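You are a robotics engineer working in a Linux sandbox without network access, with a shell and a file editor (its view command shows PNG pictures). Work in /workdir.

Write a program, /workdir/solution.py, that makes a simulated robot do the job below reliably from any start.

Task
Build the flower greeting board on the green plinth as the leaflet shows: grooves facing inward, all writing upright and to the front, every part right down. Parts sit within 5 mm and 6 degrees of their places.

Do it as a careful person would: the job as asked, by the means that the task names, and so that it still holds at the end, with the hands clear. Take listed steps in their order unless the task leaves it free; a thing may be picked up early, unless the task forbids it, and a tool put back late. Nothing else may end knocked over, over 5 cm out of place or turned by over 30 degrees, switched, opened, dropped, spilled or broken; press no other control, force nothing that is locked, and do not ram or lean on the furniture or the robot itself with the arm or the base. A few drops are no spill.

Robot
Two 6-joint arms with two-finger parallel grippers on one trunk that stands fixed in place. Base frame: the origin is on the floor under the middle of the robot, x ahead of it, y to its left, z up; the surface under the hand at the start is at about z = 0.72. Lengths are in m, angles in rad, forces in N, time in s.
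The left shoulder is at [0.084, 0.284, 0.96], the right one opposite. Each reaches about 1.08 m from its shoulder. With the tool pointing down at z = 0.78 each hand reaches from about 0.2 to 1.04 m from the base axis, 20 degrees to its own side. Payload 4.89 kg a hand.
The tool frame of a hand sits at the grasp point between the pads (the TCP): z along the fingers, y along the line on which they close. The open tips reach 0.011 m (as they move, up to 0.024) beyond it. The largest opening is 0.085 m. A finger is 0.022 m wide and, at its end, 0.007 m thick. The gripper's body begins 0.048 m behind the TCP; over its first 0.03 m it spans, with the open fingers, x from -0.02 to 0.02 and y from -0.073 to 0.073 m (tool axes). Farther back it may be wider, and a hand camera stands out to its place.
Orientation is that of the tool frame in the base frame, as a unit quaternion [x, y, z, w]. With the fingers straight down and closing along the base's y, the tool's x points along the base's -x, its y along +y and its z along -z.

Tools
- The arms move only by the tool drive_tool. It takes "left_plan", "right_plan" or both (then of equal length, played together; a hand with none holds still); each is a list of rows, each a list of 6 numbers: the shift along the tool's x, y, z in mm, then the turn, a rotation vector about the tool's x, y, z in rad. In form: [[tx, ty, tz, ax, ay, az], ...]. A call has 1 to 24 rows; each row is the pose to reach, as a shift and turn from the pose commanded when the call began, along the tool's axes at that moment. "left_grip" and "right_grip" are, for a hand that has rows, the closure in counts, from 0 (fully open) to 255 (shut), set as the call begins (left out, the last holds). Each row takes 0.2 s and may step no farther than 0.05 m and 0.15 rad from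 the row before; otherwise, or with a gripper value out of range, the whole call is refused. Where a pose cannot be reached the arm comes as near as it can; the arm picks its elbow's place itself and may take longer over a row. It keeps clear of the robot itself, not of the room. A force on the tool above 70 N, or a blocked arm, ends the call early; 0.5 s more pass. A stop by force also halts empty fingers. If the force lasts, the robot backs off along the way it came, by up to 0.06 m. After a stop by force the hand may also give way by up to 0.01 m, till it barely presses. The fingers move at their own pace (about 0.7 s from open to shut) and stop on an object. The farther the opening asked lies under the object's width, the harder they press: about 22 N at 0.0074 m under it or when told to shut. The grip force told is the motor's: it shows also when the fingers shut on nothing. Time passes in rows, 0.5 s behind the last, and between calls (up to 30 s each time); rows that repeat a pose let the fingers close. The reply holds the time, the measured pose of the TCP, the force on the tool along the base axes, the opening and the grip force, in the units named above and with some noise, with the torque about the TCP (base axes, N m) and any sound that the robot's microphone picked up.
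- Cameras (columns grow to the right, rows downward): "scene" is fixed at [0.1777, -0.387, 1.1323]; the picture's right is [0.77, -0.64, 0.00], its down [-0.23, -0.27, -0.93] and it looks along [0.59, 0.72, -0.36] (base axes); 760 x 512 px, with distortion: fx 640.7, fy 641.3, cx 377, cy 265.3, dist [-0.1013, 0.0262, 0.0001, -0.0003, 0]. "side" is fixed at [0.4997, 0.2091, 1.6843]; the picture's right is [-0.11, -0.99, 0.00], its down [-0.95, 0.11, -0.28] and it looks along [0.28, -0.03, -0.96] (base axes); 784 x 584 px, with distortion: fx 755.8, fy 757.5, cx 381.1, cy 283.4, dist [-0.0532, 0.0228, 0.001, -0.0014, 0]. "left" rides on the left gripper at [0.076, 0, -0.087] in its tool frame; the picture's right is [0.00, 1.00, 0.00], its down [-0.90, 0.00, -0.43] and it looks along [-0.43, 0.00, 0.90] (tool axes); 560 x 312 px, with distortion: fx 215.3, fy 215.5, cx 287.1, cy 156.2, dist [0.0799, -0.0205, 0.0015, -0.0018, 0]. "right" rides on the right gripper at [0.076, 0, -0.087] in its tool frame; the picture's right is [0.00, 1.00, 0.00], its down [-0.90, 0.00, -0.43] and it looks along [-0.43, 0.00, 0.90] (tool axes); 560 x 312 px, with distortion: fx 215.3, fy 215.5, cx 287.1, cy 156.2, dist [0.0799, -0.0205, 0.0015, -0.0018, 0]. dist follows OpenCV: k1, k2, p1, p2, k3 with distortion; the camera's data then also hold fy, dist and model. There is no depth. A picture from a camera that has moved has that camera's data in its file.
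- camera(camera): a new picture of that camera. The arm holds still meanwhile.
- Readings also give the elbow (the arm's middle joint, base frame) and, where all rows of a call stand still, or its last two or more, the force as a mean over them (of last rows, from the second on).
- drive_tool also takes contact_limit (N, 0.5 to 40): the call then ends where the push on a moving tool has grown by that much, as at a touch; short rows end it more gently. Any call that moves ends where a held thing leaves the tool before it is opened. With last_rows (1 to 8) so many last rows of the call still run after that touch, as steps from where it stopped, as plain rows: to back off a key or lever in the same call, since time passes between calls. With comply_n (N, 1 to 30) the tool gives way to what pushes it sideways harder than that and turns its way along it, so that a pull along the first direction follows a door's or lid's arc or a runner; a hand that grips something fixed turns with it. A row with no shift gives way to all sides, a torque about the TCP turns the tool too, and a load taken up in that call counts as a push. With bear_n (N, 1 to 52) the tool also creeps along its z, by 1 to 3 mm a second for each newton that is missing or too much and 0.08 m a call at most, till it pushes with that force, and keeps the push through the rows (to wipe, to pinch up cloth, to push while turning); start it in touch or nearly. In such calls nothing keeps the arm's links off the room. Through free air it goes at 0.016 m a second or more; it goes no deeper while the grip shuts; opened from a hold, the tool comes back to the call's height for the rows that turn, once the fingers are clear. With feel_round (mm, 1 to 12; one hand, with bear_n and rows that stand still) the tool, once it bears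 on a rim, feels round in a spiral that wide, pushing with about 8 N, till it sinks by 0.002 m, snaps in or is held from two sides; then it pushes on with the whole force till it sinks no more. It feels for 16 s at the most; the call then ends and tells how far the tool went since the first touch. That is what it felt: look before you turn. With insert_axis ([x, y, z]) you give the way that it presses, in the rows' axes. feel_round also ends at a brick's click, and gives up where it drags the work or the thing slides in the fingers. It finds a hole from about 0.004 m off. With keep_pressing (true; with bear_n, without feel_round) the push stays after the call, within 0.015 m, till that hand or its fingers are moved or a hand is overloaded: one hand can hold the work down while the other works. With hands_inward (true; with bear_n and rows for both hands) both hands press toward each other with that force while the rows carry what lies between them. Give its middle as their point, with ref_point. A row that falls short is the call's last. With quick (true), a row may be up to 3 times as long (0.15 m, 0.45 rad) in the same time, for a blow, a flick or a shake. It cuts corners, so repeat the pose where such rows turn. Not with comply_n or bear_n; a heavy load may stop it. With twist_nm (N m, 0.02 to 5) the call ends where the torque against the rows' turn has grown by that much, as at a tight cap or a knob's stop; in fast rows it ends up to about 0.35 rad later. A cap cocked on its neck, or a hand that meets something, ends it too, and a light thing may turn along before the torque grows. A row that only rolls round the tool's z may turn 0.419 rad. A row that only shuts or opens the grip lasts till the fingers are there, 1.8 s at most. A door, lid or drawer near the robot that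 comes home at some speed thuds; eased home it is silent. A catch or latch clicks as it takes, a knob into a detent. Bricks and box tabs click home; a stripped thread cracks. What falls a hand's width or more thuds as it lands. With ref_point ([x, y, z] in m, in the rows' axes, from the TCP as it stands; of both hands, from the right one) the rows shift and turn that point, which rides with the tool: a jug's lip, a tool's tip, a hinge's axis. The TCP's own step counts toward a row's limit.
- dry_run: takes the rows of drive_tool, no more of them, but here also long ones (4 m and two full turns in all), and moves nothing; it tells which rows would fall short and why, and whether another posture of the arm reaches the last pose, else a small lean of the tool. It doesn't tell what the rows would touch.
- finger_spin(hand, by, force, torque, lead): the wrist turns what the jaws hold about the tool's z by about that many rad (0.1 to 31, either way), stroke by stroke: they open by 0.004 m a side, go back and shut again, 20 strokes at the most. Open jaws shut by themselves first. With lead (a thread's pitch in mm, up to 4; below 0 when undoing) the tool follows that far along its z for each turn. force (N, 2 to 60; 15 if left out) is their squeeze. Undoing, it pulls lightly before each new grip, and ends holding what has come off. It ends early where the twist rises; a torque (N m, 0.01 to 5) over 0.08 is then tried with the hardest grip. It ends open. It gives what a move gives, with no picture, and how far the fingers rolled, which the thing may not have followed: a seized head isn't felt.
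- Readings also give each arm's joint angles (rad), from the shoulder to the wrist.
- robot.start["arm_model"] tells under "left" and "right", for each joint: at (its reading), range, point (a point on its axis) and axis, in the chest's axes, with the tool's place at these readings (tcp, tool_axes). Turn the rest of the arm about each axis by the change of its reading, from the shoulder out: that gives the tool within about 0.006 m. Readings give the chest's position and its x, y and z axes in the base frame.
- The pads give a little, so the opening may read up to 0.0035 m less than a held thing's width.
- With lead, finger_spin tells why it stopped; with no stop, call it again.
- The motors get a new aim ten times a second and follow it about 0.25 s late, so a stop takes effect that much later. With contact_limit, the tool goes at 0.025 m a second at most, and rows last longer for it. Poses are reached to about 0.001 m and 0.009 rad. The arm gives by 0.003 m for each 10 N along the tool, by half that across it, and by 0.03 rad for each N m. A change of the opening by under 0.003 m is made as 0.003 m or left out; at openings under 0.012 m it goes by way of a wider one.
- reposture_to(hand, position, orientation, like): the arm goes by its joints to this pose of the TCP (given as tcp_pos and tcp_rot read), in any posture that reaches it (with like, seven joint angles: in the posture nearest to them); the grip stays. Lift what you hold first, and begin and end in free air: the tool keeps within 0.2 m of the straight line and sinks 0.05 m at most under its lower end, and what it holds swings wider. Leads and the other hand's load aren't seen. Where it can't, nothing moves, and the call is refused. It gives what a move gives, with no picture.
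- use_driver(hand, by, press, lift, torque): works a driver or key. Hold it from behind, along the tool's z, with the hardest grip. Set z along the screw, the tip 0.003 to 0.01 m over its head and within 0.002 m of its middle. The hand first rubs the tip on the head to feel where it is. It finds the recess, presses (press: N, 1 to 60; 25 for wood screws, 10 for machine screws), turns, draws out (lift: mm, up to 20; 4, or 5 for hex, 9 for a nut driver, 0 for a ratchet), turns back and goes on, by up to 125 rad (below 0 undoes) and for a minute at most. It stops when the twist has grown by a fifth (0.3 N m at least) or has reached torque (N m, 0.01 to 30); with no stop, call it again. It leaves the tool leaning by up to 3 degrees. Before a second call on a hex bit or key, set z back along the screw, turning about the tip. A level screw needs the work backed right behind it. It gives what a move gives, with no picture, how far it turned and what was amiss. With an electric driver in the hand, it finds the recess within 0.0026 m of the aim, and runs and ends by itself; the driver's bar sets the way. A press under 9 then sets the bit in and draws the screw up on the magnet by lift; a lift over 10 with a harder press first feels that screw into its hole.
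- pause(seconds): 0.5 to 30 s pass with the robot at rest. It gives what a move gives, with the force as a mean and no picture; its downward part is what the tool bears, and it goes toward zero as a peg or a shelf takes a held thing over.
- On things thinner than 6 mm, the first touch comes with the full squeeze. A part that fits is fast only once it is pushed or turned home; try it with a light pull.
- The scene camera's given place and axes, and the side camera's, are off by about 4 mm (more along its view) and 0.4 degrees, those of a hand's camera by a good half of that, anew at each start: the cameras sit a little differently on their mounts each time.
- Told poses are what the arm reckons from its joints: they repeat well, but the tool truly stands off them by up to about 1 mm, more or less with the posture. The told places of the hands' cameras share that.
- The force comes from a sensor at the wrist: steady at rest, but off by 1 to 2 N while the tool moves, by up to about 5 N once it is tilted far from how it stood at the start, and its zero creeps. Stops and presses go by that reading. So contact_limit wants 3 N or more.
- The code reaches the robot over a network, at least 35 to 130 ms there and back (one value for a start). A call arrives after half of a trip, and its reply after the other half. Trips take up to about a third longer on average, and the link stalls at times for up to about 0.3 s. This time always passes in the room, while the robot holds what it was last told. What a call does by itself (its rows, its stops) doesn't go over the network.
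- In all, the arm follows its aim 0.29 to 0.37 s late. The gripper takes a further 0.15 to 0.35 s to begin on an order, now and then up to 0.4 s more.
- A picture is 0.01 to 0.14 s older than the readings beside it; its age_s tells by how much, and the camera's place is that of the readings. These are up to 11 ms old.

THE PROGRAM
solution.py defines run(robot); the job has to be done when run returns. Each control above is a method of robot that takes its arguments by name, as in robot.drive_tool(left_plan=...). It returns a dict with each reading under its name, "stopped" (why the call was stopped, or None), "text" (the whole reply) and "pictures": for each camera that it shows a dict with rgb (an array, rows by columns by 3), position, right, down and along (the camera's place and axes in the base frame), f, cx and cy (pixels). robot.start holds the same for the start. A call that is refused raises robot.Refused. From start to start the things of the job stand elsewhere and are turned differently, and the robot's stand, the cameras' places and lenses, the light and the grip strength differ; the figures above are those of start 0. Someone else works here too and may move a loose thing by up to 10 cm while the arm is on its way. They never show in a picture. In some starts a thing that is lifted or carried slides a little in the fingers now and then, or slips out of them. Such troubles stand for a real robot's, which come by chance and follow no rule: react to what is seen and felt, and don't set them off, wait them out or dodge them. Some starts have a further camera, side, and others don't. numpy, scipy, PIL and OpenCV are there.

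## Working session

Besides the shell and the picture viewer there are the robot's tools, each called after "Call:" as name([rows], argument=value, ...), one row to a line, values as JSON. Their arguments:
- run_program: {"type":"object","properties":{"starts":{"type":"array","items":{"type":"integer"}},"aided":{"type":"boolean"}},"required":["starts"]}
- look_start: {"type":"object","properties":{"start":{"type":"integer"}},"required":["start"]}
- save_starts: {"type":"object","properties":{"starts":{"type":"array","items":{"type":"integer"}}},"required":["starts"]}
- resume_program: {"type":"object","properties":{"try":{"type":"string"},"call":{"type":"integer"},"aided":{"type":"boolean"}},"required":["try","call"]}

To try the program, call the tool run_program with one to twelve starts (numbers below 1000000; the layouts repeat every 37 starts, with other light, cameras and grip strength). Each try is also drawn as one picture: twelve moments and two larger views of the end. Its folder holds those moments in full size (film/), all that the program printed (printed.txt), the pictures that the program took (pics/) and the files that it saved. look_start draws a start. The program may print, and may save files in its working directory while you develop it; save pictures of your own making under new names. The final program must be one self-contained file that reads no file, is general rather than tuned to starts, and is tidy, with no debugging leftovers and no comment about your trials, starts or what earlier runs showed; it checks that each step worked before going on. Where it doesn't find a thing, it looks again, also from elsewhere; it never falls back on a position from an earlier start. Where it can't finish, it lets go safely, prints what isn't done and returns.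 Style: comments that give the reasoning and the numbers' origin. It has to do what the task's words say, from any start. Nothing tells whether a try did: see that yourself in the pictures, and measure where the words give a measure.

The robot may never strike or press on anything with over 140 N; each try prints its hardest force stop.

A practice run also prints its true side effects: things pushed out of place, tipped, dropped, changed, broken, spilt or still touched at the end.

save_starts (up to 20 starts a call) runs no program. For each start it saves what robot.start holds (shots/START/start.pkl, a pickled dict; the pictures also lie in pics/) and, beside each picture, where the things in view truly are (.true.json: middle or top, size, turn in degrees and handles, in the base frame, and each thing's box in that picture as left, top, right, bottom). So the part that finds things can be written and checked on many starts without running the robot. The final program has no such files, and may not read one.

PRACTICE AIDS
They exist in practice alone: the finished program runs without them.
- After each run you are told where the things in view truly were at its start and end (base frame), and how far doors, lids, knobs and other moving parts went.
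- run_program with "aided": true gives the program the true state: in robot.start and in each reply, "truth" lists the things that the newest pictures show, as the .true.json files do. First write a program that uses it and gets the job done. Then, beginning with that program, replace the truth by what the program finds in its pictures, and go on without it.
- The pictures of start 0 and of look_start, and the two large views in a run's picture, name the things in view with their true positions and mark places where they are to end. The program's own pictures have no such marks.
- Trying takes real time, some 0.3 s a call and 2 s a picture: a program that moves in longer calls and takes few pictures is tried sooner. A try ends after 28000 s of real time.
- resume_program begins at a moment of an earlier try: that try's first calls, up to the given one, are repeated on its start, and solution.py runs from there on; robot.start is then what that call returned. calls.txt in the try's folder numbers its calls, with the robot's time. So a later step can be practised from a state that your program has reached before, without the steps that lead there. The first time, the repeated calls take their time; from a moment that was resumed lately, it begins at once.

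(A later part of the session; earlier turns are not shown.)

```bash
cd /workdir/dev; cat src/70_arm.py
```

```text
# ---------------------------------------------------------------------------------------- the arms

MARGIN = 0.015  # kept from everything on free ways: the model is good to about 5 mm, and rows cut corners


def pointing_down(heading, pitch=0.0):
    """Tool axes with the camera looking toward the heading; a pitch leans the fingers that way too."""
    return turn(Z, heading) @ np.diag([-1.0, 1, -1]) @ turn(Y, -pitch)


def line(first, second, shift=0.012, swing=0.05):
    """Poses at most so far apart on the straight way, both ends included."""
    length, angle = apart(first, second)
    return between(first, second, np.linspace(0, 1, 2 + int(max(length / shift, angle / swing))))


def lines(poses, *steps):
    return np.concatenate([line(a, b, *steps) for a, b in zip(poses, poses[1:])])


def carrying_toll(room, shape, frames):
    """What a metre costs with a part at these frames. It should travel over the bench and low, in case it
    falls, but above the 62 mm of the loose parts, which someone may have moved."""
    places = apply(inverse(room.bench), frames[:, :3] @ np.r_[shape.middle, 1])
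    lowest = (shape.corners @ frames[:, 2, :3].T).min(0) + frames[:, 2, 3] - BENCH_Z
    return 1 + 8 * np.maximum(lowest - 0.08, 0) + 3 * ramp(lowest, 0.075, 0.05) + 6 * ramp(places[:, :2].min(1), 0.08, 0)


class Arm:
    """One arm: its readings, its shape, and the ways that it can take."""

    def __init__(self, name, start):
        self.name, self.linkage = name, Linkage(start["arm_model"][name], start["chest position"])
        self.column = Boxes([pose(self.linkage.base - 0.04 * Z)], [(0.075, 0.075, 0.125)])
        self.held = None  # the thing in the fingers
        self.random = np.random.default_rng(3)
        self.read(start)

    @property
    def hold(self):
        """The held thing's pose in the tool frame."""
        return inverse(self.tool) @ self.held.frame if self.held else None

    def read(self, reply):
        hold = self.hold
        self.tool = pose(reply[self.name + "_tcp_pos"], Rotation.from_quat(reply[self.name + "_tcp_rot"]).as_matrix())
        self.gap = float(np.clip(reply[self.name + "_finger_gap"], 0, FULL_GAP))
        if self.held:
            self.held.frame = self.tool @ hold

    @property
    def shape(self):
        """The hand and what it holds, in the tool frame."""
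        return hand_boxes(self.gap) + (self.held.shape.boxes.at(self.hold) if self.held else Boxes())

    def links(self, tool):
        """A box round each link, from the shoulder out."""
        balls, boxes = iter(self.linkage.solve(tool[None])[2][0]), Boxes()
        for _, _, count, radius in Linkage.LINKS:
            first, *_, last = itertools.islice(balls, count)
            along = unit(last - first)
            across = unit(np.cross(along, (0.01, 0.02, 1)))
            boxes += Boxes([pose((first + last) / 2, np.c_[across, np.cross(along, across), along])],
                           [(radius, radius, np.linalg.norm(last - first) / 2 + 0.7 * radius)])
        return boxes

    def sweep(self, tools):
        """The room that the whole arm takes at these poses."""
        shape = self.shape  # the controller wants some 0.02 m more round the links than they measure
        return sum((self.links(tool).grown(0.02) + shape.at(tool) for tool in tools), self.column.grown(0.02))

    def clearance(self, tools, shape, obstacles, links_need=0.0):
        """For each pose: whether it is in reach, and how far the arm stays off the obstacles and itself."""
        good, _, balls = self.linkage.solve(tools)
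        gaps = shape.gaps(tools, obstacles + self.column)
        for part in (slice(2, 17), slice(17, None)):  # the long links, then the wrist; the shoulder stays put
            nearby = obstacles.near(balls[:, part], 0.1)
            gaps = np.minimum(gaps, (nearby.distance(balls[:, part]) - Linkage.RADII[part]).min(1) - links_need)
        own = (balls[:, :17] - tools[:, None, :3, 3]) @ tools[:, :3, :3]
        return good, np.minimum(gaps, (shape.distance(own) - Linkage.RADII[:17]).min(1) - 0.01)

    def free(self, tools, shape, obstacles, margin=MARGIN):
        result = self.linkage.solve(tools)[0]
        if result.any():
            result[result] = self.clearance(tools[result], shape, obstacles)[1] > margin
        return result

    def stations(self, start, goal, count):
        """Poses that a way may lead through: above and behind both ends, and at random round about."""
        random = self.random
        poses = [shifted(end, Z * up - back * end[:3, 2]) for end in (start, goal)
                 for up, back in ((0.03, 0), (0.06, 0), (0.1, 0), (0.15, 0), (0.22, 0), (0, 0.06), (0.05, 0.12))]
        for middle in between(start, goal, random.random(count)):
            if random.random() < 0.6:
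                middle[:3, :3] = pointing_down(random.uniform(-np.pi, np.pi), random.normal(0, 0.25))
            inward = random.uniform(0, 0.4) * (self.linkage.base - middle[:3, 3]) * (1, 1, 0)
            poses.append(shifted(middle, inward * random.integers(2) + random.normal(0, 0.06, 3) + 0.08 * Z))
        return np.array(poses)

    def route(self, start, goal, shape, obstacles, toll=None):
        """The cheapest free chain of straight moves, or None. Moves are checked only once they are wanted."""
        ends = np.array([start, goal])
        reachable, own_gaps = self.clearance(ends, shape, obstacles)

        def passable(first, second):
            poses = line(first, second)
            good, gaps = self.clearance(poses, shape, obstacles)
            # Close to an end that is itself tight, it is enough not to come closer.
            off = np.linalg.norm(poses[:, None, :3, 3] - ends[:, :3, 3], axis=-1)
            needed = np.where(off < 0.12, np.minimum(own_gaps - 0.001, MARGIN), MARGIN).min(1)
            return np.all((good | (off[:, 0] < 0.06) & ~reachable[0]) & (gaps > needed))

        for count in (60, 300) if reachable[1] and own_gaps[1] > 0 else ():
            nodes = self.stations(start, goal, count)
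            nodes = np.r_[ends, nodes[self.free(nodes, shape, obstacles)]]
            quaternions = Rotation.from_matrix(nodes[:, :3, :3]).as_quat()
            angles = 2 * np.arccos(np.minimum(abs(quaternions @ quaternions.T), 1))
            lengths = np.linalg.norm(nodes[:, None, :3, 3] - nodes[:, :3, 3], axis=-1)
            rates = toll(nodes) if toll else np.ones(len(nodes))
            rolls = self.linkage.solve(nodes)[1]
            costs = (lengths + 0.12 * angles) * (rates[:, None] + rates) / 2 + 0.03
            costs[(angles > 2.6) | (abs(rolls[:, None] - rolls) > 3.6)] = np.inf  # past the last joint's stop
            passed = set()
            for _ in range(count * 2):
                before = dijkstra(costs, indices=1, return_predecessors=True)[1]
                if before[0] < 0:
                    break
                chain = [0]
                while chain[-1] != 1:
                    chain.append(before[chain[-1]])
                for move in set(zip(chain, chain[1:])) - passed:
                    if not passable(*nodes[list(move)]):
                        costs[move] = costs[move[::-1]] = np.inf
                        break
                    passed.add(move)
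                else:
                    return list(nodes[chain])
        return None


class Rig:
    """Both arms and the cameras, moved with the room in mind."""

    def __init__(self, robot):
        self.robot, self.arms = robot, [Arm(name, robot.start) for name in HANDS]
        self.cameras = {name: Camera(name) for name in robot.start["pictures"]}
        self.first_views = [self.view(name, picture) for name, picture in robot.start["pictures"].items()]
        self.room, self.random = Room(bench_corner(self.first_views)), np.random.default_rng(4)

    def other(self, arm):
        return self.arms[arm is self.arms[0]]

    def view(self, name, picture):
        cover = Boxes()
        for arm in self.arms:
            links = arm.links(arm.tool)
            if arm.name == name:  # its camera lies within the boxes of the wrist and of the camera itself
                cover += finger_boxes(arm.gap).at(arm.tool) + Boxes(links.frames[:3], links.halves[:3])
            else:
                cover += hand_boxes(arm.gap).at(arm.tool) + links
        return View(self.cameras[name], picture, cover.grown(0.002) + TRUNK)

    def look(self, name):
        return self.view(name, self.robot.camera(camera=name)["pictures"][name])

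    def fixed_views(self):
        return [self.look(name) for name in self.cameras if name not in HANDS]

    def call(self, arm, rows, **options):
        """One call of drive_tool; returns why it was stopped, if it was."""
        try:
            reply = self.robot.drive_tool(**{arm.name + "_plan": [[float(v) for v in row] for row in rows]}, **options)
        except self.robot.Refused as refusal:
            raise Trouble(f"the {arm.name} arm refused a move: {refusal}")
        gaps, stopped = [each.gap for each in self.arms], reply["stopped"] or ""
        for each in self.arms:
            each.read(reply)
        for each, gap in zip(self.arms, gaps):
            if each.held and (each.gap < gap - min(0.006, 0.6 * gap) or each is arm and "left the tool" in stopped):
                part, each.held = each.held, None
                self.room.things.remove(part)
                raise Trouble(f"the {part.shape.name} slipped out of the {each.name} hand")
        return stopped

    def grip(self, arm, gap):
        """Sets the opening (85 mm at 0 counts, shut at 255) and waits for the fingers."""
        self.call(arm, np.zeros((6, 6)), **{arm.name + "_grip": round(255 * (1 - np.clip(gap / FULL_GAP, 0, 1)))})

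    def feel_down(self, arm):
        """For a peg that stands on the rim of its hole: feels round 4 mm wide, and pushes it home with 10 N."""
        self.call(arm, np.zeros((3, 6)), bear_n=10, feel_round=4, insert_axis=(-arm.tool[2, :3]).tolist())

    def drive(self, arm, poses, shift=0.04, touch=None):
        """Moves through the poses in straight lines. With `touch` (N) it goes slowly and may end at a
        touch, which is then told by returning True."""
        steps, origin = [], arm.tool
        for first, second in zip([origin, *poses], poses):
            steps += [*line(first, second, shift, 0.13)[1:], second]  # the repeat keeps a corner sharp
        steps.append(steps[-1])  # pictures are up to 0.14 s old, so the hand must have come to rest
        for chunk in np.array_split(steps, 1 + len(steps) // 24):
            rows = [difference(origin, step) * (1000, 1000, 1000, 1, 1, 1) for step in chunk]
            stopped = self.call(arm, rows, **({"contact_limit": touch} if touch else {}))
            origin = chunk[-1]
            short = apart(arm.tool, origin)[0] > 0.01
            if touch and ("as much as was asked" in stopped or short and not stopped):
                return True
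            if stopped or short:
                raise Trouble(f"the {arm.name} arm did not get through: {stopped or 'it fell short'}")
        return False

    def way(self, arm, start, goal, shape, obstacles, part=None, hold=None):
        def toll(tools):
            return carrying_toll(self.room, part.shape, tools @ hold)
        return arm.route(start, goal, shape, obstacles, toll if part else None)

    def go(self, arm, goal, afterwards=(), other_stays=False, avoid=Boxes()):
        """Takes a free way to the goal, the other arm clearing that and the poses to come afterwards.
        Returns whether there was such a way."""
        other, obstacles = self.other(arm), self.room.obstacles(arm.held) + avoid
        for heed_other in (True,) if other_stays else (False, True):
            around = other.sweep([other.tool]) if heed_other else other.column.grown(0.06)
            way = self.way(arm, arm.tool, goal, arm.shape, obstacles + around, arm.held, arm.hold)
            if way and (other_stays or self.make_way(other, arm.sweep(lines([*way, *afterwards], 0.05, 0.25)))):
                self.drive(arm, way[1:])
                return True
        return False

    def make_way(self, arm, needed):
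        """Gets the arm out of the needed room, to the nearest of its resting poses that is."""
        if arm.free(arm.tool[None], arm.shape, needed)[0]:
            return True
        rests = np.array([pose(arm.linkage.base + turn(Z, heading) @ (radius, 0, height), pointing_down(heading))
                          for heading in np.arange(-1.8, 1.9, 0.2) for radius in (0.3, 0.42, 0.54)
                          for height in (0.08, 0.18)])
        rests = rests[arm.free(rests, arm.shape, self.room.obstacles(arm.held) + needed, 0.028)]
        nearest = sorted(rests, key=lambda rest: np.dot(apart(arm.tool, rest), (1, 0.1)))
        return any(self.go(arm, rest, other_stays=True) for rest in nearest[:4])

    def look_at(self, points, distance, arms, earlier=(), facing=(), ignoring=(), avoid=Boxes(), above=0.0):
        """A picture of the points from about that distance, from another side than the earlier views and, if
        possible, from one of the `facing` directions; None if no arm gets to such a place. The hand ends
        at least `above` the bench. An arm that holds a part stays where it is."""
        target, tools, eyes, costs, choices = points.mean(0), [], [], [], []
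        bearings = np.array([np.arctan2(*(target - view.frame[:3, 3])[1::-1]) for view in earlier])
        for heading, height, farther in itertools.product(np.arange(16) * np.pi / 8, (0.2, 0.45, 0.7, 0.95, 1.2, 1.45),
                                                          (1, 1.3, 1.7)):
            # Aimed 0.2 rad above the picture's middle, where the fingers hide nothing.
            axes = pointing_down(heading, QUARTER - height - CAMERA_PITCH + 0.2)
            sight = turn(Z, heading) @ (-np.cos(height), 0, np.sin(height))
            eyes.append(target + farther * distance * sight)
            tools.append(pose(eyes[-1] - axes @ CAMERA_PLACE, axes))
            # From the opposite side, an upright edge shows the same as before; from across, most that is new.
            sameness = np.cos(bearings - heading) ** 2 * np.where(np.cos(bearings - heading) > 0, 1.5, 0.8)
            costs.append(2 * np.log(farther) + abs(height - 0.8) + sameness.sum()
                         + 3 * min((1 - sight @ way for way in facing), default=0) + 0.1 * self.random.random())
        tools = np.array(tools)
        for arm in arms:
            other = self.other(arm)
            around = other.sweep([other.tool]) if other.held else Boxes()
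            obstacles = self.room.obstacles() + self.room.top.grown((0, 0, above)) + avoid + around
            blockers = self.room.furnishings(*ignoring)
            if other.held:
                blockers += other.links(other.tool) + hand_boxes(other.gap).at(other.tool)
            for i in np.flatnonzero(arm.free(tools, arm.shape, obstacles, 0.02)):
                hidden = blockers.near(np.r_[points, [eyes[i]]], 0).hide(eyes[i], points).mean()
                choices.append((costs[i] + 3 * hidden + np.dot(apart(arm.tool, tools[i]), (0.6, 0.12)), i, arm))
        for _, i, arm in sorted(choices, key=lambda choice: choice[0])[:5]:
            if self.go(arm, tools[i], other_stays=bool(self.other(arm).held)):
                return self.look(arm.name)
        return None

    def looks_at(self, count, points, distance, arms, earlier=(), **wishes):
        """Up to so many pictures, each from another side."""
        views = []
        for _ in range(count):
            views += filter(None, [self.look_at(points, distance, arms, [*earlier, *views], **wishes)])
        return views
```

```bash
cd /workdir/dev; cat src/40_shapes.py src/85_find.py
```

```text
# ------------------------------------------------------------------------------- the parts' shapes

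def block(low, high):
    return list(itertools.product(*zip(low, high)))


def lathe(*profile):
    """Corners of a round solid with these (radius, height) rings."""
    angles = np.arange(14) * 2 * np.pi / 14
    return [(radius * np.cos(a), radius * np.sin(a), height) for radius, height in profile for a in angles]


class Solid:
    """A convex piece of a part, from its corners in mm. `rough` is how far its outline may stray."""

    def __init__(self, corners, colour, back=None, rough=0.0):
        self.hull, self.looks, self.rough = ConvexHull(np.array(corners, float) / 1000), (colour, back), rough
        self.normals, self.offsets = self.hull.equations[:, :3], self.hull.equations[:, 3]
        self.colours = np.where(self.normals[:, 1] > 0.99, COLOURS.index(back or colour), COLOURS.index(colour))

    def at(self, frame):
        return Solid(1000 * apply(frame, self.hull.points), *self.looks, self.rough)

    def hides(self, eye, points):
        """Which points lie behind it or in it, by more than the 0.2 mm that spares its own edges."""
        out_eye, out = (p @ self.normals.T + self.offsets + 0.0002 for p in (eye, points))
        share = out_eye / np.where(out_eye == out, 1e-12, out_eye - out)
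        enter = np.where(out < out_eye, share, 0).max(1)
        return enter < np.minimum(np.where(out > out_eye, share, 1).min(1), 1)

    def patches(self, count, random):
        """Points spread over the faces, as rows: place, normal, area, colour."""
        corners = self.hull.points[self.hull.simplices]
        areas = np.linalg.norm(np.cross(corners[:, 1] - corners[:, 0], corners[:, 2] - corners[:, 0]), axis=1) / 2
        faces = np.searchsorted(np.cumsum(areas) / areas.sum(), (np.arange(count) + 0.5) / count)
        places = np.einsum("nk,nki->ni", random.dirichlet((1, 1, 1), count), corners[faces])
        return np.c_[places, self.normals[faces], np.full(count, areas.sum() / count), self.colours[faces]]

    def edges(self):
        """Points some 4 mm apart on the edges, as rows: place, the piece of edge that each stands for, both
        faces' normals, the roughness, both faces' colours, and a further colour that may show there."""
        rows, shade = [], COLOURS.index(SHADES.get(self.looks[0], self.looks[0]))
        for face, neighbours in enumerate(self.hull.neighbors):
            for pair in ([face, other] for other in neighbours[neighbours > face]):
                if np.dot(*self.normals[pair]) < 0.9999:
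                    start, end = self.hull.points[np.intersect1d(*self.hull.simplices[pair])]
                    count = max(1, round(np.linalg.norm(end - start) / 0.004))
                    piece = (end - start) / count
                    rows += [(*start + (i + 0.5) * piece, *piece, *self.normals[pair].flat, self.rough,
                              *self.colours[pair], shade) for i in range(count)]
        return np.array(rows)


class Shape:
    """A kind of thing. Its origin is the middle of its foot, z is up and its front faces -y.

    rests:    its orientations at rest, but for the turn about the vertical
    likeness: the turns about its middle that leave its outline as it is, but are not the same
    symmetry: the turns about its middle that change nothing
    hollows:  dark openings that tell the likenesses apart, as (middle, normal, step to the plain face)
    grips:    where it can be held, as (point, closing axis, width, cost)
    stand:    the wooden block that it stands in, in the kit
    """

    def __init__(self, name, solids, boxes, rests, likeness=(), symmetry=(), hollows=(), grips=(), stand=Boxes()):
        self.name, self.solids, self.boxes, self.grips, self.stand = name, solids, boxes, grips, stand
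        self.rests, self.corners = np.array(rests), np.concatenate([s.hull.points[s.hull.vertices] for s in solids])
        low, high = self.corners.min(0), self.corners.max(0)
        self.middle, self.size, self.length = (low + high) / 2, high - low, (high - low).max()
        self.likeness, self.symmetry = (np.array([pose(self.middle - axes @ self.middle, axes)
                                                  for axes in (UPRIGHT, *turns)]) for turns in (likeness, symmetry))
        # Marks come in rows, within which they are compared. Each has its place, normal and brightness.
        self.marks = np.array([[(*np.add(middle, light * np.array(step)) / 1000, *normal, light) for light in (0, 1)]
                               for middle, normal, step in hollows])
        self.slides = np.zeros((1, 3))  # the shifts at which they are looked for
        random, area = np.random.default_rng(0), sum(s.hull.area for s in solids)
        patches = np.concatenate([s.patches(round(140 * s.hull.area / area), random) for s in solids])
        buried = [(patches[:, :3] + 0.001 * patches[:, 3:6]) @ s.normals.T + s.offsets < 0 for s in solids]
        self.patches = patches[~np.any([b.all(1) for b in buried], axis=0)]
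        self.edges = np.concatenate([s.edges() for s in solids])
        self.colours = {COLOURS[int(colour)] for colour in self.patches[:, 7]}
        self.steady = len(rests) == 1  # it never falls over


def flat_part(name, size, colours, grips, stand):
    span = np.multiply(size, (-0.5, -0.5, 0)), np.multiply(size, (0.5, 0.5, 1))
    return Shape(name, [Solid(block(*span), *colours)], Boxes.spanning(span),
                 [UPRIGHT, turn(X, QUARTER), turn(X, -QUARTER), turn(Y, QUARTER)],
                 likeness=[turn(axis, np.pi) for axis in (Z, Y, X)], grips=grips, stand=Boxes.spanning(stand))


# Sizes in mm, measured in the hand cameras' pictures.
UPRIGHT, QUARTER = np.eye(3), np.pi / 2
PLINTH_TOP = 28
SOCKET_X, SOCKET_Y, SOCKET_DEPTH = 100, 20, 22
HOLE_X, HOLE_Y, HOLE_DEPTH = 88, -28, 20
SLOT_Y, SLOT_DEPTH = -30, 10
POST_LENGTH, PANEL_HEIGHT, CROWN_DEPTH = 173, 66, 16
STAND_FLOOR = 0.006  # m; parts stand this far above the bench in their blocks

PLINTH_SPAN = (-125, -50, 0), (125, 50, PLINTH_TOP)
PLINTH = Shape("plinth", [Solid(block(*PLINTH_SPAN), "teal")], Boxes.spanning(PLINTH_SPAN),
               [UPRIGHT], likeness=[turn(Z, np.pi)],
               hollows=[((side * SOCKET_X + dx, SOCKET_Y + dy, PLINTH_TOP), Z, (0, 19, 0))
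                        for side in (-1, 1) for dx in (-5, 5) for dy in (-5, 5)]
               + [((x, SLOT_Y, PLINTH_TOP), Z, (0, 10, 0)) for x in range(-25, 26, 10)])
# The gold stripe along its foot passes for the lower edge, so the long lower edges are left out.
PLINTH.edges = PLINTH.edges[(PLINTH.edges[:, 2] > 0) | (PLINTH.edges[:, 3] == 0)]

# A post's groove is in its +x face and runs from end to end.
POST = Shape("post", [Solid(block((-9, -9, 3), (9, 9, POST_LENGTH - 3))
                            + block((-7.5, -7.5, 0), (7.5, 7.5, POST_LENGTH)), "gold")],
             Boxes.spanning([(-9, -9, 0), (9, 9, POST_LENGTH)]), [UPRIGHT, turn(X, QUARTER)],
             likeness=[turn(Z, quarters * QUARTER) for quarters in (1, 2, 3)], symmetry=[turn(X, np.pi)],
             hollows=[((9, 0, z), X, (0, side * 5.5, 0)) for z in range(15, 165, 10) for side in (-1, 1)],
             grips=[((0, 0, z), axis, 18, cost) for z, cost in ((155, 0), (125, 0.1), (90, 0.2)) for axis in (X, Y)],
             stand=Boxes.spanning([(-23, -76, -6), (23, 23, 20)]))
# Its chamfered ends mirror the room, which blurs their edges.
POST.edges[abs(POST.edges[:, 5]) < 0.0035, 12] = 0.0015

# A panel is pinched at its top edge; one that lies flat can only be taken across its edges.
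PANEL_GRIPS = ([((x, 0, 48), Y, 5, abs(x) / 100) for x in (-60, -30, 0, 30, 60)]
               + [((x, 0, PANEL_HEIGHT / 2), Z, PANEL_HEIGHT, 0.5 + abs(x) / 100) for x in range(-75, 76, 25)])
RED_PANEL, BLUE_PANEL = (flat_part(colour + " panel", (192, 5, PANEL_HEIGHT), (colour, "grey"), PANEL_GRIPS,
                                   [(-109, -23, -6), (109, 23, 14)]) for colour in ("red", "blue"))
for panel in (RED_PANEL, BLUE_PANEL):  # a border of flowers, 12 mm wide, runs along the front's long edges
    panel.edges[panel.edges[:, 3] != 0, 15] = COLOURS.index("petal")
    panel.patches = panel.patches[(panel.patches[:, 4] > -0.9) | (abs(panel.patches[:, 2] - panel.middle[2]) < 0.02)]
# In front of the board the hand has no room to pinch the card's faces, so it is set in by its ends.
CARD = flat_part("name card", (64, 3, 40), ["white"],
                 [((0, 0, 31), X, 64, 0), ((0, -6, 29), X, 64, 0.5), ((0, 0, 20), X, 64, 0.2), ((0, 0, 20), Z, 40, 0.5)]
                 + [((x, 0, z), Y, 3, 0.3) for x, z in ((0, 28), (0, 10), (-20, 20), (20, 20))],
                 [(-42, -14, -5), (42, 14, 9)])

ARCH = [(x, side * half, z) for x in np.linspace(-116, 116, 9) for side in (-1, 1)
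        for half, z in ((14, 22), (15, 52 - 22 * (x / 116) ** 2), (6, 60 - 22 * (x / 116) ** 2))]
CROWN = Shape("crown", [Solid(ARCH, "petal", rough=0.002), Solid(block((-118, -16, 0), (118, 16, 22)), "leaf")],
              Boxes.spanning(*([(-x, -16, 0), (x, 16, z)] for x, z in ((118, 46), (95, 54), (66, 58), (42, 62)))),
              [UPRIGHT, turn(X, QUARTER)], symmetry=[turn(Z, np.pi)],
              grips=[((x, 0, 18), Y, 32, x / 60) for x in (0, 30, 55, 80)]
              + [((x, 0, height / 2), Z, height, 1 + x / 60) for x, height in ((0, 62), (30, 60), (55, 57), (80, 52))])
CROWN.colours |= {"white", "gold"}

POSY = Shape("posy", [Solid(lathe((13, 32), (17, 37), (16.5, 45), (12, 52), (5, 55)), "gold", rough=0.001),
                      Solid(lathe((3, 25), (13, 32)), "leaf", rough=0.001),
                      Solid(lathe((1.8, 0), (3, 2.5), (3, 25)), "leaf")],
             Boxes.spanning([(-3, -3, 0), (3, 3, 28)], [(-16, -16, 28), (16, 16, 55)]),
             [turn(X, tilt) for tilt in (0, 0, 1.3, 1.6, 1.9, 2.3, np.pi)],
             symmetry=[turn(Z, sixteenths * np.pi / 8) for sixteenths in range(1, 16)],
             grips=[((0, 0, 42), X, 34, 0), ((0, 0, 11), X, 6, 2)])

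# A leaflet is a sheet that leans back by 0.5 rad on a base plate.
SHEET = [(x, y + thickness, z) for x in (-210, 210) for y, z in ((0, 0), (147, 265)) for thickness in (0, 3)]
LEAFLET = Shape("leaflet", [Solid(SHEET, "white"), Solid(block((-210, 3, 0), (210, 193, 2)), "white")],
                Boxes([pose((0, 0.078, 0.131), turn(X, -0.506))], [(0.21, 0.004, 0.152)])
                + Boxes.spanning([(-210, 0, 0), (210, 193, 3)], [(-150, 70, 0), (150, 193, 120)]), [UPRIGHT])
LEAFLET.colours |= {"grey", "petal"}


class Thing:
    """A part and where it is believed to be."""

    def __init__(self, shape, frame):
        self.shape, self.frame = shape, frame
        self.sides_known = len(shape.likeness) == 1
        self.shown = {}  # set by fit(): the outline's tally under each view's name

    @property
    def middle(self):
        return apply(self.frame, self.shape.middle)

    @property
    def boxes(self):
        return self.shape.boxes.at(self.frame)

    @property
    def upright(self):
        return self.frame[2, 2] > 0.98

    @property
    def points(self):
        return apply(self.frame, self.shape.patches[::5, :3])

    def match(self):
        """The share of its outline that the views show. A short piece matches by chance more easily,
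        so each view is charged a few points."""
        found, due, *_ = np.sum(list(self.shown.values()), axis=0)
        return found / (due + 8 + 3 * len(self.shown))

    def belied_by(self, views, share=0.3):
        """Whether these views show less than that share of its outline, or of its ends."""
        found, due, ends_found, ends_due = np.sum([self.shown[view.name] for view in views], axis=0)
        return found < share * due - 4 or ends_found < 0.15 * ends_due - 2


# ------------------------------------------------------------------------------ keeping track of things

FOUND = 0.45  # share of its outline that a true find shows at the least; false ones stay under 0.35
SWAY = (0.002, 0.002, 0.003, 0.03, 0.03, 0.03)  # for fit(): how far a part may be off once it was measured


def viewing_distance(shape):
    """Near enough for about 1 mm a pixel, far enough to hold the whole thing."""
    return 0.14 + 0.4 * shape.length


class Finder:
    """Finds and measures the things on the bench."""

    def __init__(self, rig):
        self.rig, self.doubted = rig, []

    @property
    def room(self):
        return self.rig.room

    def overview(self, above=0.0):
        """Three pictures each of four stretches of the bench, which reach as far as the arms do.
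        One of the three is from the front, which the flat parts face."""
        views, bench, arms = [], self.room.bench, [arm for arm in self.rig.arms if not arm.held]
        for along in (0.16, 0.36, 0.56, 0.76):
            corners = apply(bench, [(along + dx, 0.17 + dy, 0.02) for dx in (-0.1, 0.1) for dy in (-0.12, 0.12)])
            front = self.rig.looks_at(1, corners, 0.4, arms, facing=[unit(Z - bench[:3, 1])], above=above)
            views += front + self.rig.looks_at(2, corners, 0.4, arms, front, above=above)
        return views

    def survey(self, things):
        """Maps the bench from on high: its edges, the leaflets, these things, and whatever else stands there."""
        views = []
        for freedom in (0, 0, 1):  # each round adds pictures from other places
            views += self.overview()
            self.rig.room = Room(bench_corner(self.rig.first_views + views))
            leaflets = [Thing(LEAFLET, np.eye(4)) for _ in range(2)]  # this kit's, and the next one's
            for thing in leaflets + things:
                found = Search(thing, views[-18:], self.room, freedom).candidates(self.room.scatter())
                if found and found[0].match() > FOUND - 0.05:
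                    thing.frame, thing.shown = found[0].frame, found[0].shown
                    self.room.things.append(thing)
                    self.room.stands[thing] = self.room.stand_of(thing)
            if all(thing in self.room.things for thing in leaflets[:1] + things):
                break
        self.room.note_clutter(views)
        self.room.surveyed = 0.95

    def guesses(self, thing, height):
        """Where the thing may be: where it was, then round about there, then anywhere on the bench.
        Till it is found, the hands keep above the height that it may have."""
        last = thing.middle
        around = last * (1, 1, 0) + [(dx, dy, BENCH_Z + 0.02) for dx in (-0.1, 0.1) for dy in (-0.1, 0.1)]
        if thing in self.room.things:
            yield thing.frame
        for widely in (False, True):
            arms = [arm for arm in self.rig.arms if not arm.held]
            views = self.overview(height) if widely else self.rig.looks_at(3, around, 0.33, arms, above=height)
            found = [each for freedom in ((0,) if thing.shape.steady else (1, 2)) if views
                     for each in Search(thing, views, self.room, freedom).candidates(self.room.scatter())[:2]]
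            found.sort(key=lambda each: 0.4 * np.linalg.norm(each.middle - last) - each.match())
            for i, each in enumerate(found):
                if each.match() > 0.25 and all(np.linalg.norm(each.middle - other.middle) > 0.03 for other in found[:i]):
                    yield each.frame

    def recognise(self, thing, views):
        """Measures the thing in close views, trusting the belief only for where to search. Returns whether
        it is there. Of two poses that fit about as well, the one with less freedom is taken."""
        near = thing.middle + self.rig.random.uniform(-1, 1, (40000, 3)) * (0.03 + 0.6 * thing.shape.length)
        found = []
        for freedom, charge in enumerate((0, 0.03, 0.08)[:1 if thing.shape.steady else 3]):
            search = Search(thing, views, self.room, freedom)
            own = [search.fitted(thing.frame)] if freedom == 2 or freedom == 0 and thing.upright else []
            found += [(each.match() - charge, each) for each in own + search.candidates(near[near[:, 2] > BENCH_Z], 2)]
        best = max(found, key=lambda pair: pair[0])[1]
        thing.frame, thing.shown = best.frame, best.shown
        return thing.match() > FOUND and not any(thing.belied_by([view], 0.22) for view in views)

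    def has_moved(self, thing, before, views):
        """After a fit: whether the views belie the thing's place. A place is doubted once only, since
        a poor view would otherwise hold the job up for good."""
        if not thing.belied_by(views) or any(apart(before, frame)[0] < 0.005 for frame in self.doubted):
            return False
        self.doubted.append(before)
        thing.frame = before
        return True

    def look_closely(self, thing, count, earlier=(), facing=()):
        return self.rig.looks_at(count, thing.points, viewing_distance(thing.shape),
                                 [arm for arm in self.rig.arms if not arm.held], earlier, facing=facing, ignoring=[thing])

    def tell_sides(self, thing, views, belief):
        """Turns the thing's frame to its true likeness. While several are in doubt, the faces that would
        bear their marks are looked at; the pictures are added to the views."""
        blockers = self.room.furnishings(thing)
        for looks_left in (2, 1, 0):
            scores, frames = side_scores(thing, views, blockers)
            thing.frame, in_doubt = frames[scores.argmax()], frames[scores > scores.max() - 0.15]
            thing.sides_known = len(in_doubt) == 1
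            normals = [normal for normal in in_doubt[:, :3, :3] @ thing.shape.marks[0, 0, 3:6] if normal[2] > -0.5]
            if thing.sides_known or not normals or not looks_left:
                return
            views += self.look_closely(thing, 1, facing=normals)
            fit([belief()], views, blockers)

    def read_print(self, thing, views):
        """For a printed part at first sight: the kit holds it upright, most likely facing out."""
        blockers = self.room.furnishings(thing)
        turns = sorted(thing.frame @ thing.shape.likeness,
                       key=lambda frame: -3 * frame[2, 2] - frame[:3, 1] @ self.room.bench[:3, 1])
        for thing.frame in turns[:2]:
            views += self.look_closely(thing, 1, facing=[-thing.frame[:3, 1]])
            fit([resting(thing)], views, blockers)
            if learn_print(thing, views, blockers):
                return
        thing.frame, thing.sides_known = turns[0], True

    def find(self, thing, height=None):
        """Measures the thing from close by, searching for it if it has moved. Returns the pictures."""
        in_block = thing in self.room.stands and thing in self.room.things and self.room.stands[thing].highest > 0
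        for thing.frame in self.guesses(thing, height or thing.shape.size[2] + 0.02):
            if thing not in self.room.things:
                self.room.things.append(thing)
            views = self.look_closely(thing, 3)
            if views and self.recognise(thing, views):
                if len(thing.shape.marks):
                    self.tell_sides(thing, views, lambda: (thing, thing.frame, SWAY))
                elif len(thing.shape.likeness) > 1:
                    self.read_print(thing, views)
                block = self.room.stand_of(thing)
                if in_block and block.highest and self.room.stands[thing].distance(thing.frame[:3, 3]) < 0:
                    self.room.stands[thing] = block
                self.room.clear_away(thing)
                return views
            self.room.things.remove(thing)
        raise Trouble(f"the {thing.shape.name} is nowhere to be seen")
```

```bash
cd /workdir/dev; cat t_pick.py; cat t_plan.py; cat snap.py; cat x_debug.py; grep -v '^ *$' ../runs/019_start60/debug.txt | cut -c1-170 | sed -n 1,400p | grep -n -i -E "attempt|pick|hand_over|trouble|trying|close_on" | head -60
```

```text
from snap import *
import time
def diag(job,step):
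    rig,part=job.rig,step.part; lift=S.lift_for(part,job.room); print('lift',lift,'at',S.apply(S.inverse(job.room.bench),part.middle)*1e3, 'up',part.frame[2,:3])
    tools,widths,own=S.grasps_of(part.shape); grasps=part.shape.symmetry[:,None]@tools
    for arm in rig.arms:
        pl=job.placing_costs(arm,step)
        for nm,ob in (('all',job.room.obstacles(part,doubt=S.DOUBT)),('noclutter',job.room.furnishings(part).grown((.002,.002,0))+job.room.top),('top',job.room.top)):
            c=S.awkwardness(arm,part.frame@grasps,widths,lift,ob); f=np.isfinite(c)
            print(arm.name,nm,'pickable',f.sum(),'widths',set(np.broadcast_to(widths,c.shape)[f].round(3).tolist()),'placeable',np.isfinite(pl.min(0)).sum(),'both',(f&np.isfinite(pl.min(0))).sum())
if __name__=='__main__':
    R=Run(sys.argv[1]); job,args=R.at(int(sys.argv[2]),'pick'); diag(job,args[0])
    ims=[]
    for v in args[1][:2]:
        v.rgb; im=cv2.resize(bgr(v),None,fx=1.3,fy=1.3); wire(v,job.room.furnishings(),im,1.3); wire(v,job.room.clutter,im,1.3,(255,0,255)); ims.append(im[::-1,::-1])
    show(ims)
from fake import *
from cols import things
import time
np.set_printoptions(suppress=True,linewidth=170,precision=2)
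def setup(s):
    job=S.Job(Fake(s)); T=truths([things(s)] if isinstance(things(s),list) else [list(things(s).values())])
    red=[t for sh,t in T if sh is S.RED_PANEL][0]
    B=S.pose([*red['centre'][:2],0.72],S.turn(S.Z,np.radians(red['yaw'])))@S.pose((-.135,-.068,0))
    room=job.rig.room=S.Room(B); room.surveyed=0.95
    lf=[S.apply(S.inverse(B),t['centre']) for t in things(s) if 'leaflet' in t['name'] and 'flower' in t['name']]
    x,y=(lf[0][0],lf[0][1]-.0965) if lf else {23:(.28,.34),29:(.225,.328)}.get(s,(.25,.325))
    for p in ((x,y,0),(.95,.335,0)): room.things.append(S.Thing(S.LEAFLET,B@S.pose(p)))
    room.clutter=S.Boxes.spanning([(730,60,0),(950,250,100)]).at(B)
    for th in [job.plinth]+[st.part for st in job.steps]:
        m=[x for x in T if x[0] is th.shape]
        if not m: print(s,'no truth',th.shape.name); continue
        T.pop([x is m[0] for x in T].index(True)); th.frame=trueframe(m[0][1],th.shape); th.sides_known=True; room.things.append(th); room.stands[th]=room.stand_of(th)
    return job
def first(g):
    try: return next(g,None)
    except S.Trouble as t: print(t)
if __name__=='__main__':
  for s in map(int,sys.argv[1:]):
    job=setup(s); out=[]; t0=time.time()
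    p=job.plinth.frame; job.check_plinth=job.fit_with_board=lambda *a:None; job.find_plinth=lambda:None; out.append('%.1f'%job.front_cost(p,.004)); job.make_room()
    if job.plinth.frame is not p: out.append('PUSHED(%s,%.1f,%.1f)'%((1e3*S.difference(p,job.plinth.frame)).round(),job.front_cost(job.plinth.frame,.002),job.front_cost(job.plinth.frame,.004)))
    for st in job.steps:
        if st.part in job.room.things:
            lift=S.lift_for(st.part,job.room); c=first(job.pick_choices(st,lift))
            if c is None: out.append('NONE')
            else:
                arm,g,w=c; t0_=arm.tool; arm.tool=st.part.frame@g; arm.held=st.part; arm.gap=w; hc=job.hover_choices(arm,st); arm.gap=.085; arm.held=None; arm.tool=t0_
                t1=np.degrees(np.arccos(-(st.part.frame@g)[2,2].clip(-1,1)))
                out.append('%s%d%s'%(arm.name[0],round(t1),'' if hc else 'PASS'))
        else: job.room.things.append(st.part); out.append('-')
        st.part.frame=job.plinth.frame@st.seat
    print(s,' '.join(out),'%.0fs'%(time.time()-t0),flush=True)
"""Run(name).at(call,what) -> job,args : the program's state at a moment of a try"""
import io
from data import *
np.set_printoptions(suppress=True,linewidth=170,precision=2)
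class Run:
    def __init__(s,name):
        s.dir=glob.glob(f'/workdir/runs/{name}*')[0] if '_' in name else glob.glob(f'/workdir/runs/{name}_*')[0]
        s.L=pickle.load(open(s.dir+'/log.pkl','rb')); s.snaps,s.views,s.start=pickle.load(open(s.dir+'/snaps.pkl','rb'))
    def list(s,what=None): return [(c,n) for c,n,_ in s.snaps if what in(None,n)]
    def truth(s,v): return s.L[s.views[v.src][1]].get('truth',[]) if s.views[v.src][1]>=0 else []
    def at(s,call,what):
        blob=[b for c,n,b in s.snaps if n==what and c<=call][-1]; made={}; run=s
        class U(pickle.Unpickler):
            def persistent_load(u,pid):
                k,x=pid
                if k=='class': return getattr(S,x)
                if k=='shape': return [v for v in vars(S).values() if isinstance(v,S.Shape) and v.name==x][0]
                if k=='robot': return None
                if x not in made: made[x]=object.__new__(LazyView); made[x].src=x
                return made[x]
        job,args,marks=U(io.BytesIO(blob)).load()
        for v in vars(S).values():
            if isinstance(v,S.Shape): v.marks,v.slides=marks[v.name] if isinstance(marks[v.name],tuple) else (v.marks,v.slides)
        for a in job.rig.arms: a.linkage=S.Linkage(s.start['arm_model'][a.name],s.start['chest position'])
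        for v in made.values(): v.__dict__['_mk']=(s,job.rig.cameras); v.camera=job.rig.cameras[s.views[v.src][0]]
        return job,args
class LazyView(S.View):
    def __getattr__(v,a):
        if a.startswith('_') or '_mk' not in v.__dict__: raise AttributeError(a)
        run,cams=v.__dict__.pop('_mk'); name,i,f,h,gain,*nm=run.views[v.src]
        pic=run.start['pictures'][name] if i<0 else run.L[i]['pictures'][name]; cam=cams[name]; keep=cam.gain,cam.wood_pixels,cam.error
        cam.gain,cam.wood_pixels=gain,1e9; cam.rays=getattr(cam,'rays',None); S.View.__init__(v,cam,pic,S.Boxes(f,h)); cam.gain,cam.wood_pixels,_=keep
        if nm: v.name=nm[0]
        v.call=0 if i<0 else run.L[i]['call']
        return getattr(v,a)
def show(ims,cols=None,width=1500):
    rows=[]; cur=[]
    for im in ims:
        if im.size==0: continue
        if cur and sum(i.shape[1]+4 for i in cur)+im.shape[1]>width: rows.append(strip(cur)); cur=[]
        cur.append(im)
    rows.append(strip(cur)); w=max(r.shape[1] for r in rows)
    cv2.imwrite('/workdir/v.png',np.vstack([cv2.copyMakeBorder(r,0,4,0,w-r.shape[1],0) for r in rows]))
import traceback,io,os
_run=run; DBG=[]; SPY=[None]; JOB=[None]; SNAPS=[]; _mod=Job.__module__
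def NOW(): return len(CALLS)+len(LOG)
def D(*a):
    DBG.append('%4d %4.0fs '%(NOW(),SPY[0].last.get('time_s',0))+' '.join(str(x) for x in a))
    with open('debug.txt','a') as f: f.write(DBG[-1]+'\n')
def _r(x,k=1000,n=1): return '['+' '.join('%.*f'%(n,v*k) for v in np.ravel(x))+']'
_SH=[PLINTH,POST,RED_PANEL,BLUE_PANEL,CARD,CROWN,POSY,LEAFLET]
class _P(pickle.Pickler):
    def persistent_id(s,o):
        if isinstance(o,View): return ('view',o.src)
        if isinstance(o,Shape) and o in _SH: return ('shape',o.name)
        if isinstance(o,Spy): return ('robot',0)
        if isinstance(o,np.ndarray) and o.ndim==3 and o.shape[2]==3 and o.shape[0]>100: return ('robot',1)
        if isinstance(o,type) and o.__module__==_mod: return ('class',o.__name__)
def snap(name,*a):
    if JOB[0] is None: return
    f=io.BytesIO(); _P(f).dump((JOB[0],[x for x in a if not callable(x)],{sh.name:(sh.marks,sh.slides) for sh in _SH})); SNAPS.append((NOW(),name,f.getvalue()))
VIEWS=[]
_vi=View.__init__
def _vinit(s,camera,picture,boxes):
    _vi(s,camera,picture,boxes); s.src=len(VIEWS)
    VIEWS.append((camera.name,len(LOG)-1,boxes.frames,boxes.halves,camera.gain.copy(),s.name))
View.__init__=_vinit
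def terr(thing):
    key={'plinth':'plinth','red panel':'red lett','blue panel':'blue lett','post':'post','crown':'crown','posy':'posy','name card':'card'}.get(thing.shape.name)
    for l in LOG[::-1][:4]:
        T=[t for t in l.get('truth',[]) if key and key in t['name']]
        if T:
            t=min(T,key=lambda t:np.linalg.norm(thing.middle-t['centre'])); R=thing.frame[:3,:3]
            yaw=(np.degrees(np.arctan2(R[1,0],R[0,0]))-t['yaw']+180)%360-180
            return 'err%s yaw %.1f tilt %.1f/%s'%(_r(thing.middle-t['centre']),yaw,np.degrees(np.arccos(np.clip(R[2,2],-1,1))),t.get('tilt',''))
    return 'at'+_r(thing.middle,1000,0)+' tilt %.1f'%np.degrees(np.arccos(np.clip(thing.frame[2,2],-1,1)))
def per(t): return ' '.join('%s%d/%d'%((v[0] if isinstance(v,tuple) else v.camera.name)[:2],a,b) for v,(a,b,*_) in t.shown.items() if b>0)+' e%d/%d'%tuple(np.sum(list(t.shown.values()),0)[2:])
def wrapm(cls,name,after,before=None,sn=False):
    f=getattr(cls,name)
    def g(s,*a,**k):
        if sn: snap(name,*a)
        c=before(s,*a) if before else None
        try: r=f(s,*a,**k)
        except Exception as t:
            if not hasattr(t,'told'): t.told=1; D(' !',name,t if isinstance(t,Trouble) else 'BUG '+traceback.format_exc()[-700:])
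            raise
        after(s,r,c,*a,**k); return r
    setattr(cls,name,g)
def _tag(t): SPY[0].tag=t
_no=lambda *a,**k:None
wrapm(Job,'__init__',lambda s,*a:JOB.__setitem__(0,s))
wrapm(Finder,'survey',lambda s,r,c,things:D('survey',[(t.shape.name[:4],'%.2f'%t.match()) for t in s.room.things],len(s.room.clutter.frames),'cpu %.0f'%time.process_time()),lambda s,*a:_tag('bench'))
wrapm(Finder,'overview',lambda s,r,c,*a:(snap('overview',r),D(' overview',len(r))))
wrapm(Finder,'recognise',lambda s,r,c,t,v:D(' recognise',t.shape.name,r,'%.2f'%t.match(),per(t),terr(t)),sn=True)
wrapm(Finder,'find',lambda s,r,c,t,**k:D(' found',t.shape.name,t.sides_known,len(r),terr(t)),lambda s,t,*a:_tag('find '+t.shape.name))
wrapm(Job,'calibrate',lambda s,r,c:D('calibrated',[(n,_r(c.error)) for n,c in s.rig.cameras.items() if n in HANDS],'%.2f'%s.plinth.match(),terr(s.plinth)),sn=True)
wrapm(Job,'attempt',lambda s,r,c,st:D('DONE',st.name,terr(st.part),'cpu %.0f'%time.process_time()),lambda s,st:D('STEP',st.name),sn=True)
wrapm(Job,'close_on',lambda s,r,c,arm,part,g,w:D(' closed',arm.name,'gap %.1f'%(arm.gap*1e3),'tcp',_r(g[:3,3],1000,0),'z',_r(g[:3,2],1,2),'look',per(part)[-40:],terr(part)),lambda s,*a:_tag('held'),sn=True)
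wrapm(Job,'gauge',lambda s,r,c,arm,v,f:D(' gauge','%.2f'%arm.held.match(),per(arm.held),'slid',_r(difference(c,arm.hold),1000,0),terr(arm.held),'| pl %.2f'%s.plinth.match(),per(s.plinth).split()[-1]),lambda s,arm,*a:arm.hold,sn=True)
wrapm(Job,'hand_over',lambda s,r,c,g,st:D(' handed',g.name,'->',r.name),sn=True)
wrapm(Job,'set_down',lambda s,r,c,g:D(' set down'),sn=True)
wrapm(Job,'measure_posts',lambda s,r,c:D(' posts',[_r(apply(l,.173*Z)[:2]) for l,_ in s.leans],[terr(t.part)[:20] for t in s.steps[:2]],'pl %.2f'%s.plinth.match()),sn=True); wrapm(Job,'check_plinth',_no,sn=True); wrapm(Job,'lift',_no); wrapm(Job,'pick',_no,sn=True); wrapm(Job,'set_in',_no,sn=True); wrapm(Job,'withdraw',_no,sn=True)
wrapm(Job,'push_plinth',lambda s,r,c,w,f:D(' pushed',_r(difference(w[0],w[-1])),'got',_r(difference(w[0],s.plinth.frame))),sn=True); wrapm(Job,'make_room',_no,sn=True); wrapm(Job,'review',lambda s,r,c:D('review',[x.name for x in r]),sn=True)
wrapm(Finder,'tell_sides',_no,sn=True); wrapm(Finder,'read_print',_no,sn=True)
def _sits(s,r,c,st,v):
    p=PROBE[0]; D(' sits',st.name,r,'%.2f'%p.match(),per(p),_r(difference(s.plinth.frame@st.seat,PROBE[1])),SC[0])
PROBE=[None,None]; SC=[None]; INS=[0]
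def _fwb(s,r,c,b,*a):
    if b: PROBE[:]=b[0][0],b[0][0].frame
wrapm(Job,'fit_with_board',_fwb); wrapm(Job,'sits',_sits,lambda s,*a:SC.__setitem__(0,None),sn=True)
_ts=side_scores
def side_scores(t,v,b):
    r=_ts(t,v,b); SC[0]=_r(r[0],1,2)+_r((inverse(t.frame@t.shape.likeness[r[0].argmax()])@r[1][r[0].argmax()])[[0,2],3],1000,0)
    if t is not PROBE[0]: D('  sides',t.shape.name,SC[0])
    return r
def _drv(s,r,c,arm,poses,*a,**k):
    if k.get('touch') and r: D('  felt',k['touch'],'short',_r(arm.tool[:3,3]-poses[-1][:3,3]),'F',SPY[0].last[arm.name+'_force'])
wrapm(Rig,'drive',_drv); wrapm(Rig,'feel_down',lambda s,r,c,arm:D('  FEEL',_r(arm.tool[:3,3]-c),SPY[0].last['stopped']),lambda s,arm:arm.tool[:3,3].copy())
def run(robot):
    DBG.clear(); SNAPS.clear(); VIEWS.clear(); JOB[0]=None; SPY[0]=spy=Spy(robot,side=True)
    try: _run(spy)
    except Exception: print(traceback.format_exc()[-900:]); D(traceback.format_exc())
    D('END cpu %.0f'%time.process_time(),'rss',__import__('resource').getrusage(0).ru_maxrss//1000); snap('end'); spy.save(); pickle.dump((SNAPS,VIEWS,spy.start),open('snaps.pkl','wb'))
39: 218  537s  ! attempt no hold suits the red panel
50: 263  669s  ! attempt no hold suits the red panel
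59: 304  761s  ! pick no hand can take the blue panel where it is
65: 320  799s  ! pick no hand can take the blue panel where it is
71: 336  834s  ! pick no hand can take the blue panel where it is
77: 353  873s  ! pick no hand can take the blue panel where it is
83: 370  915s  ! pick no hand can take the blue panel where it is
89: 387  960s  ! pick no hand can take the blue panel where it is
95: 403  998s  ! pick no hand can take the blue panel where it is
101: 423 1054s  ! pick no hand can take the blue panel where it is
```

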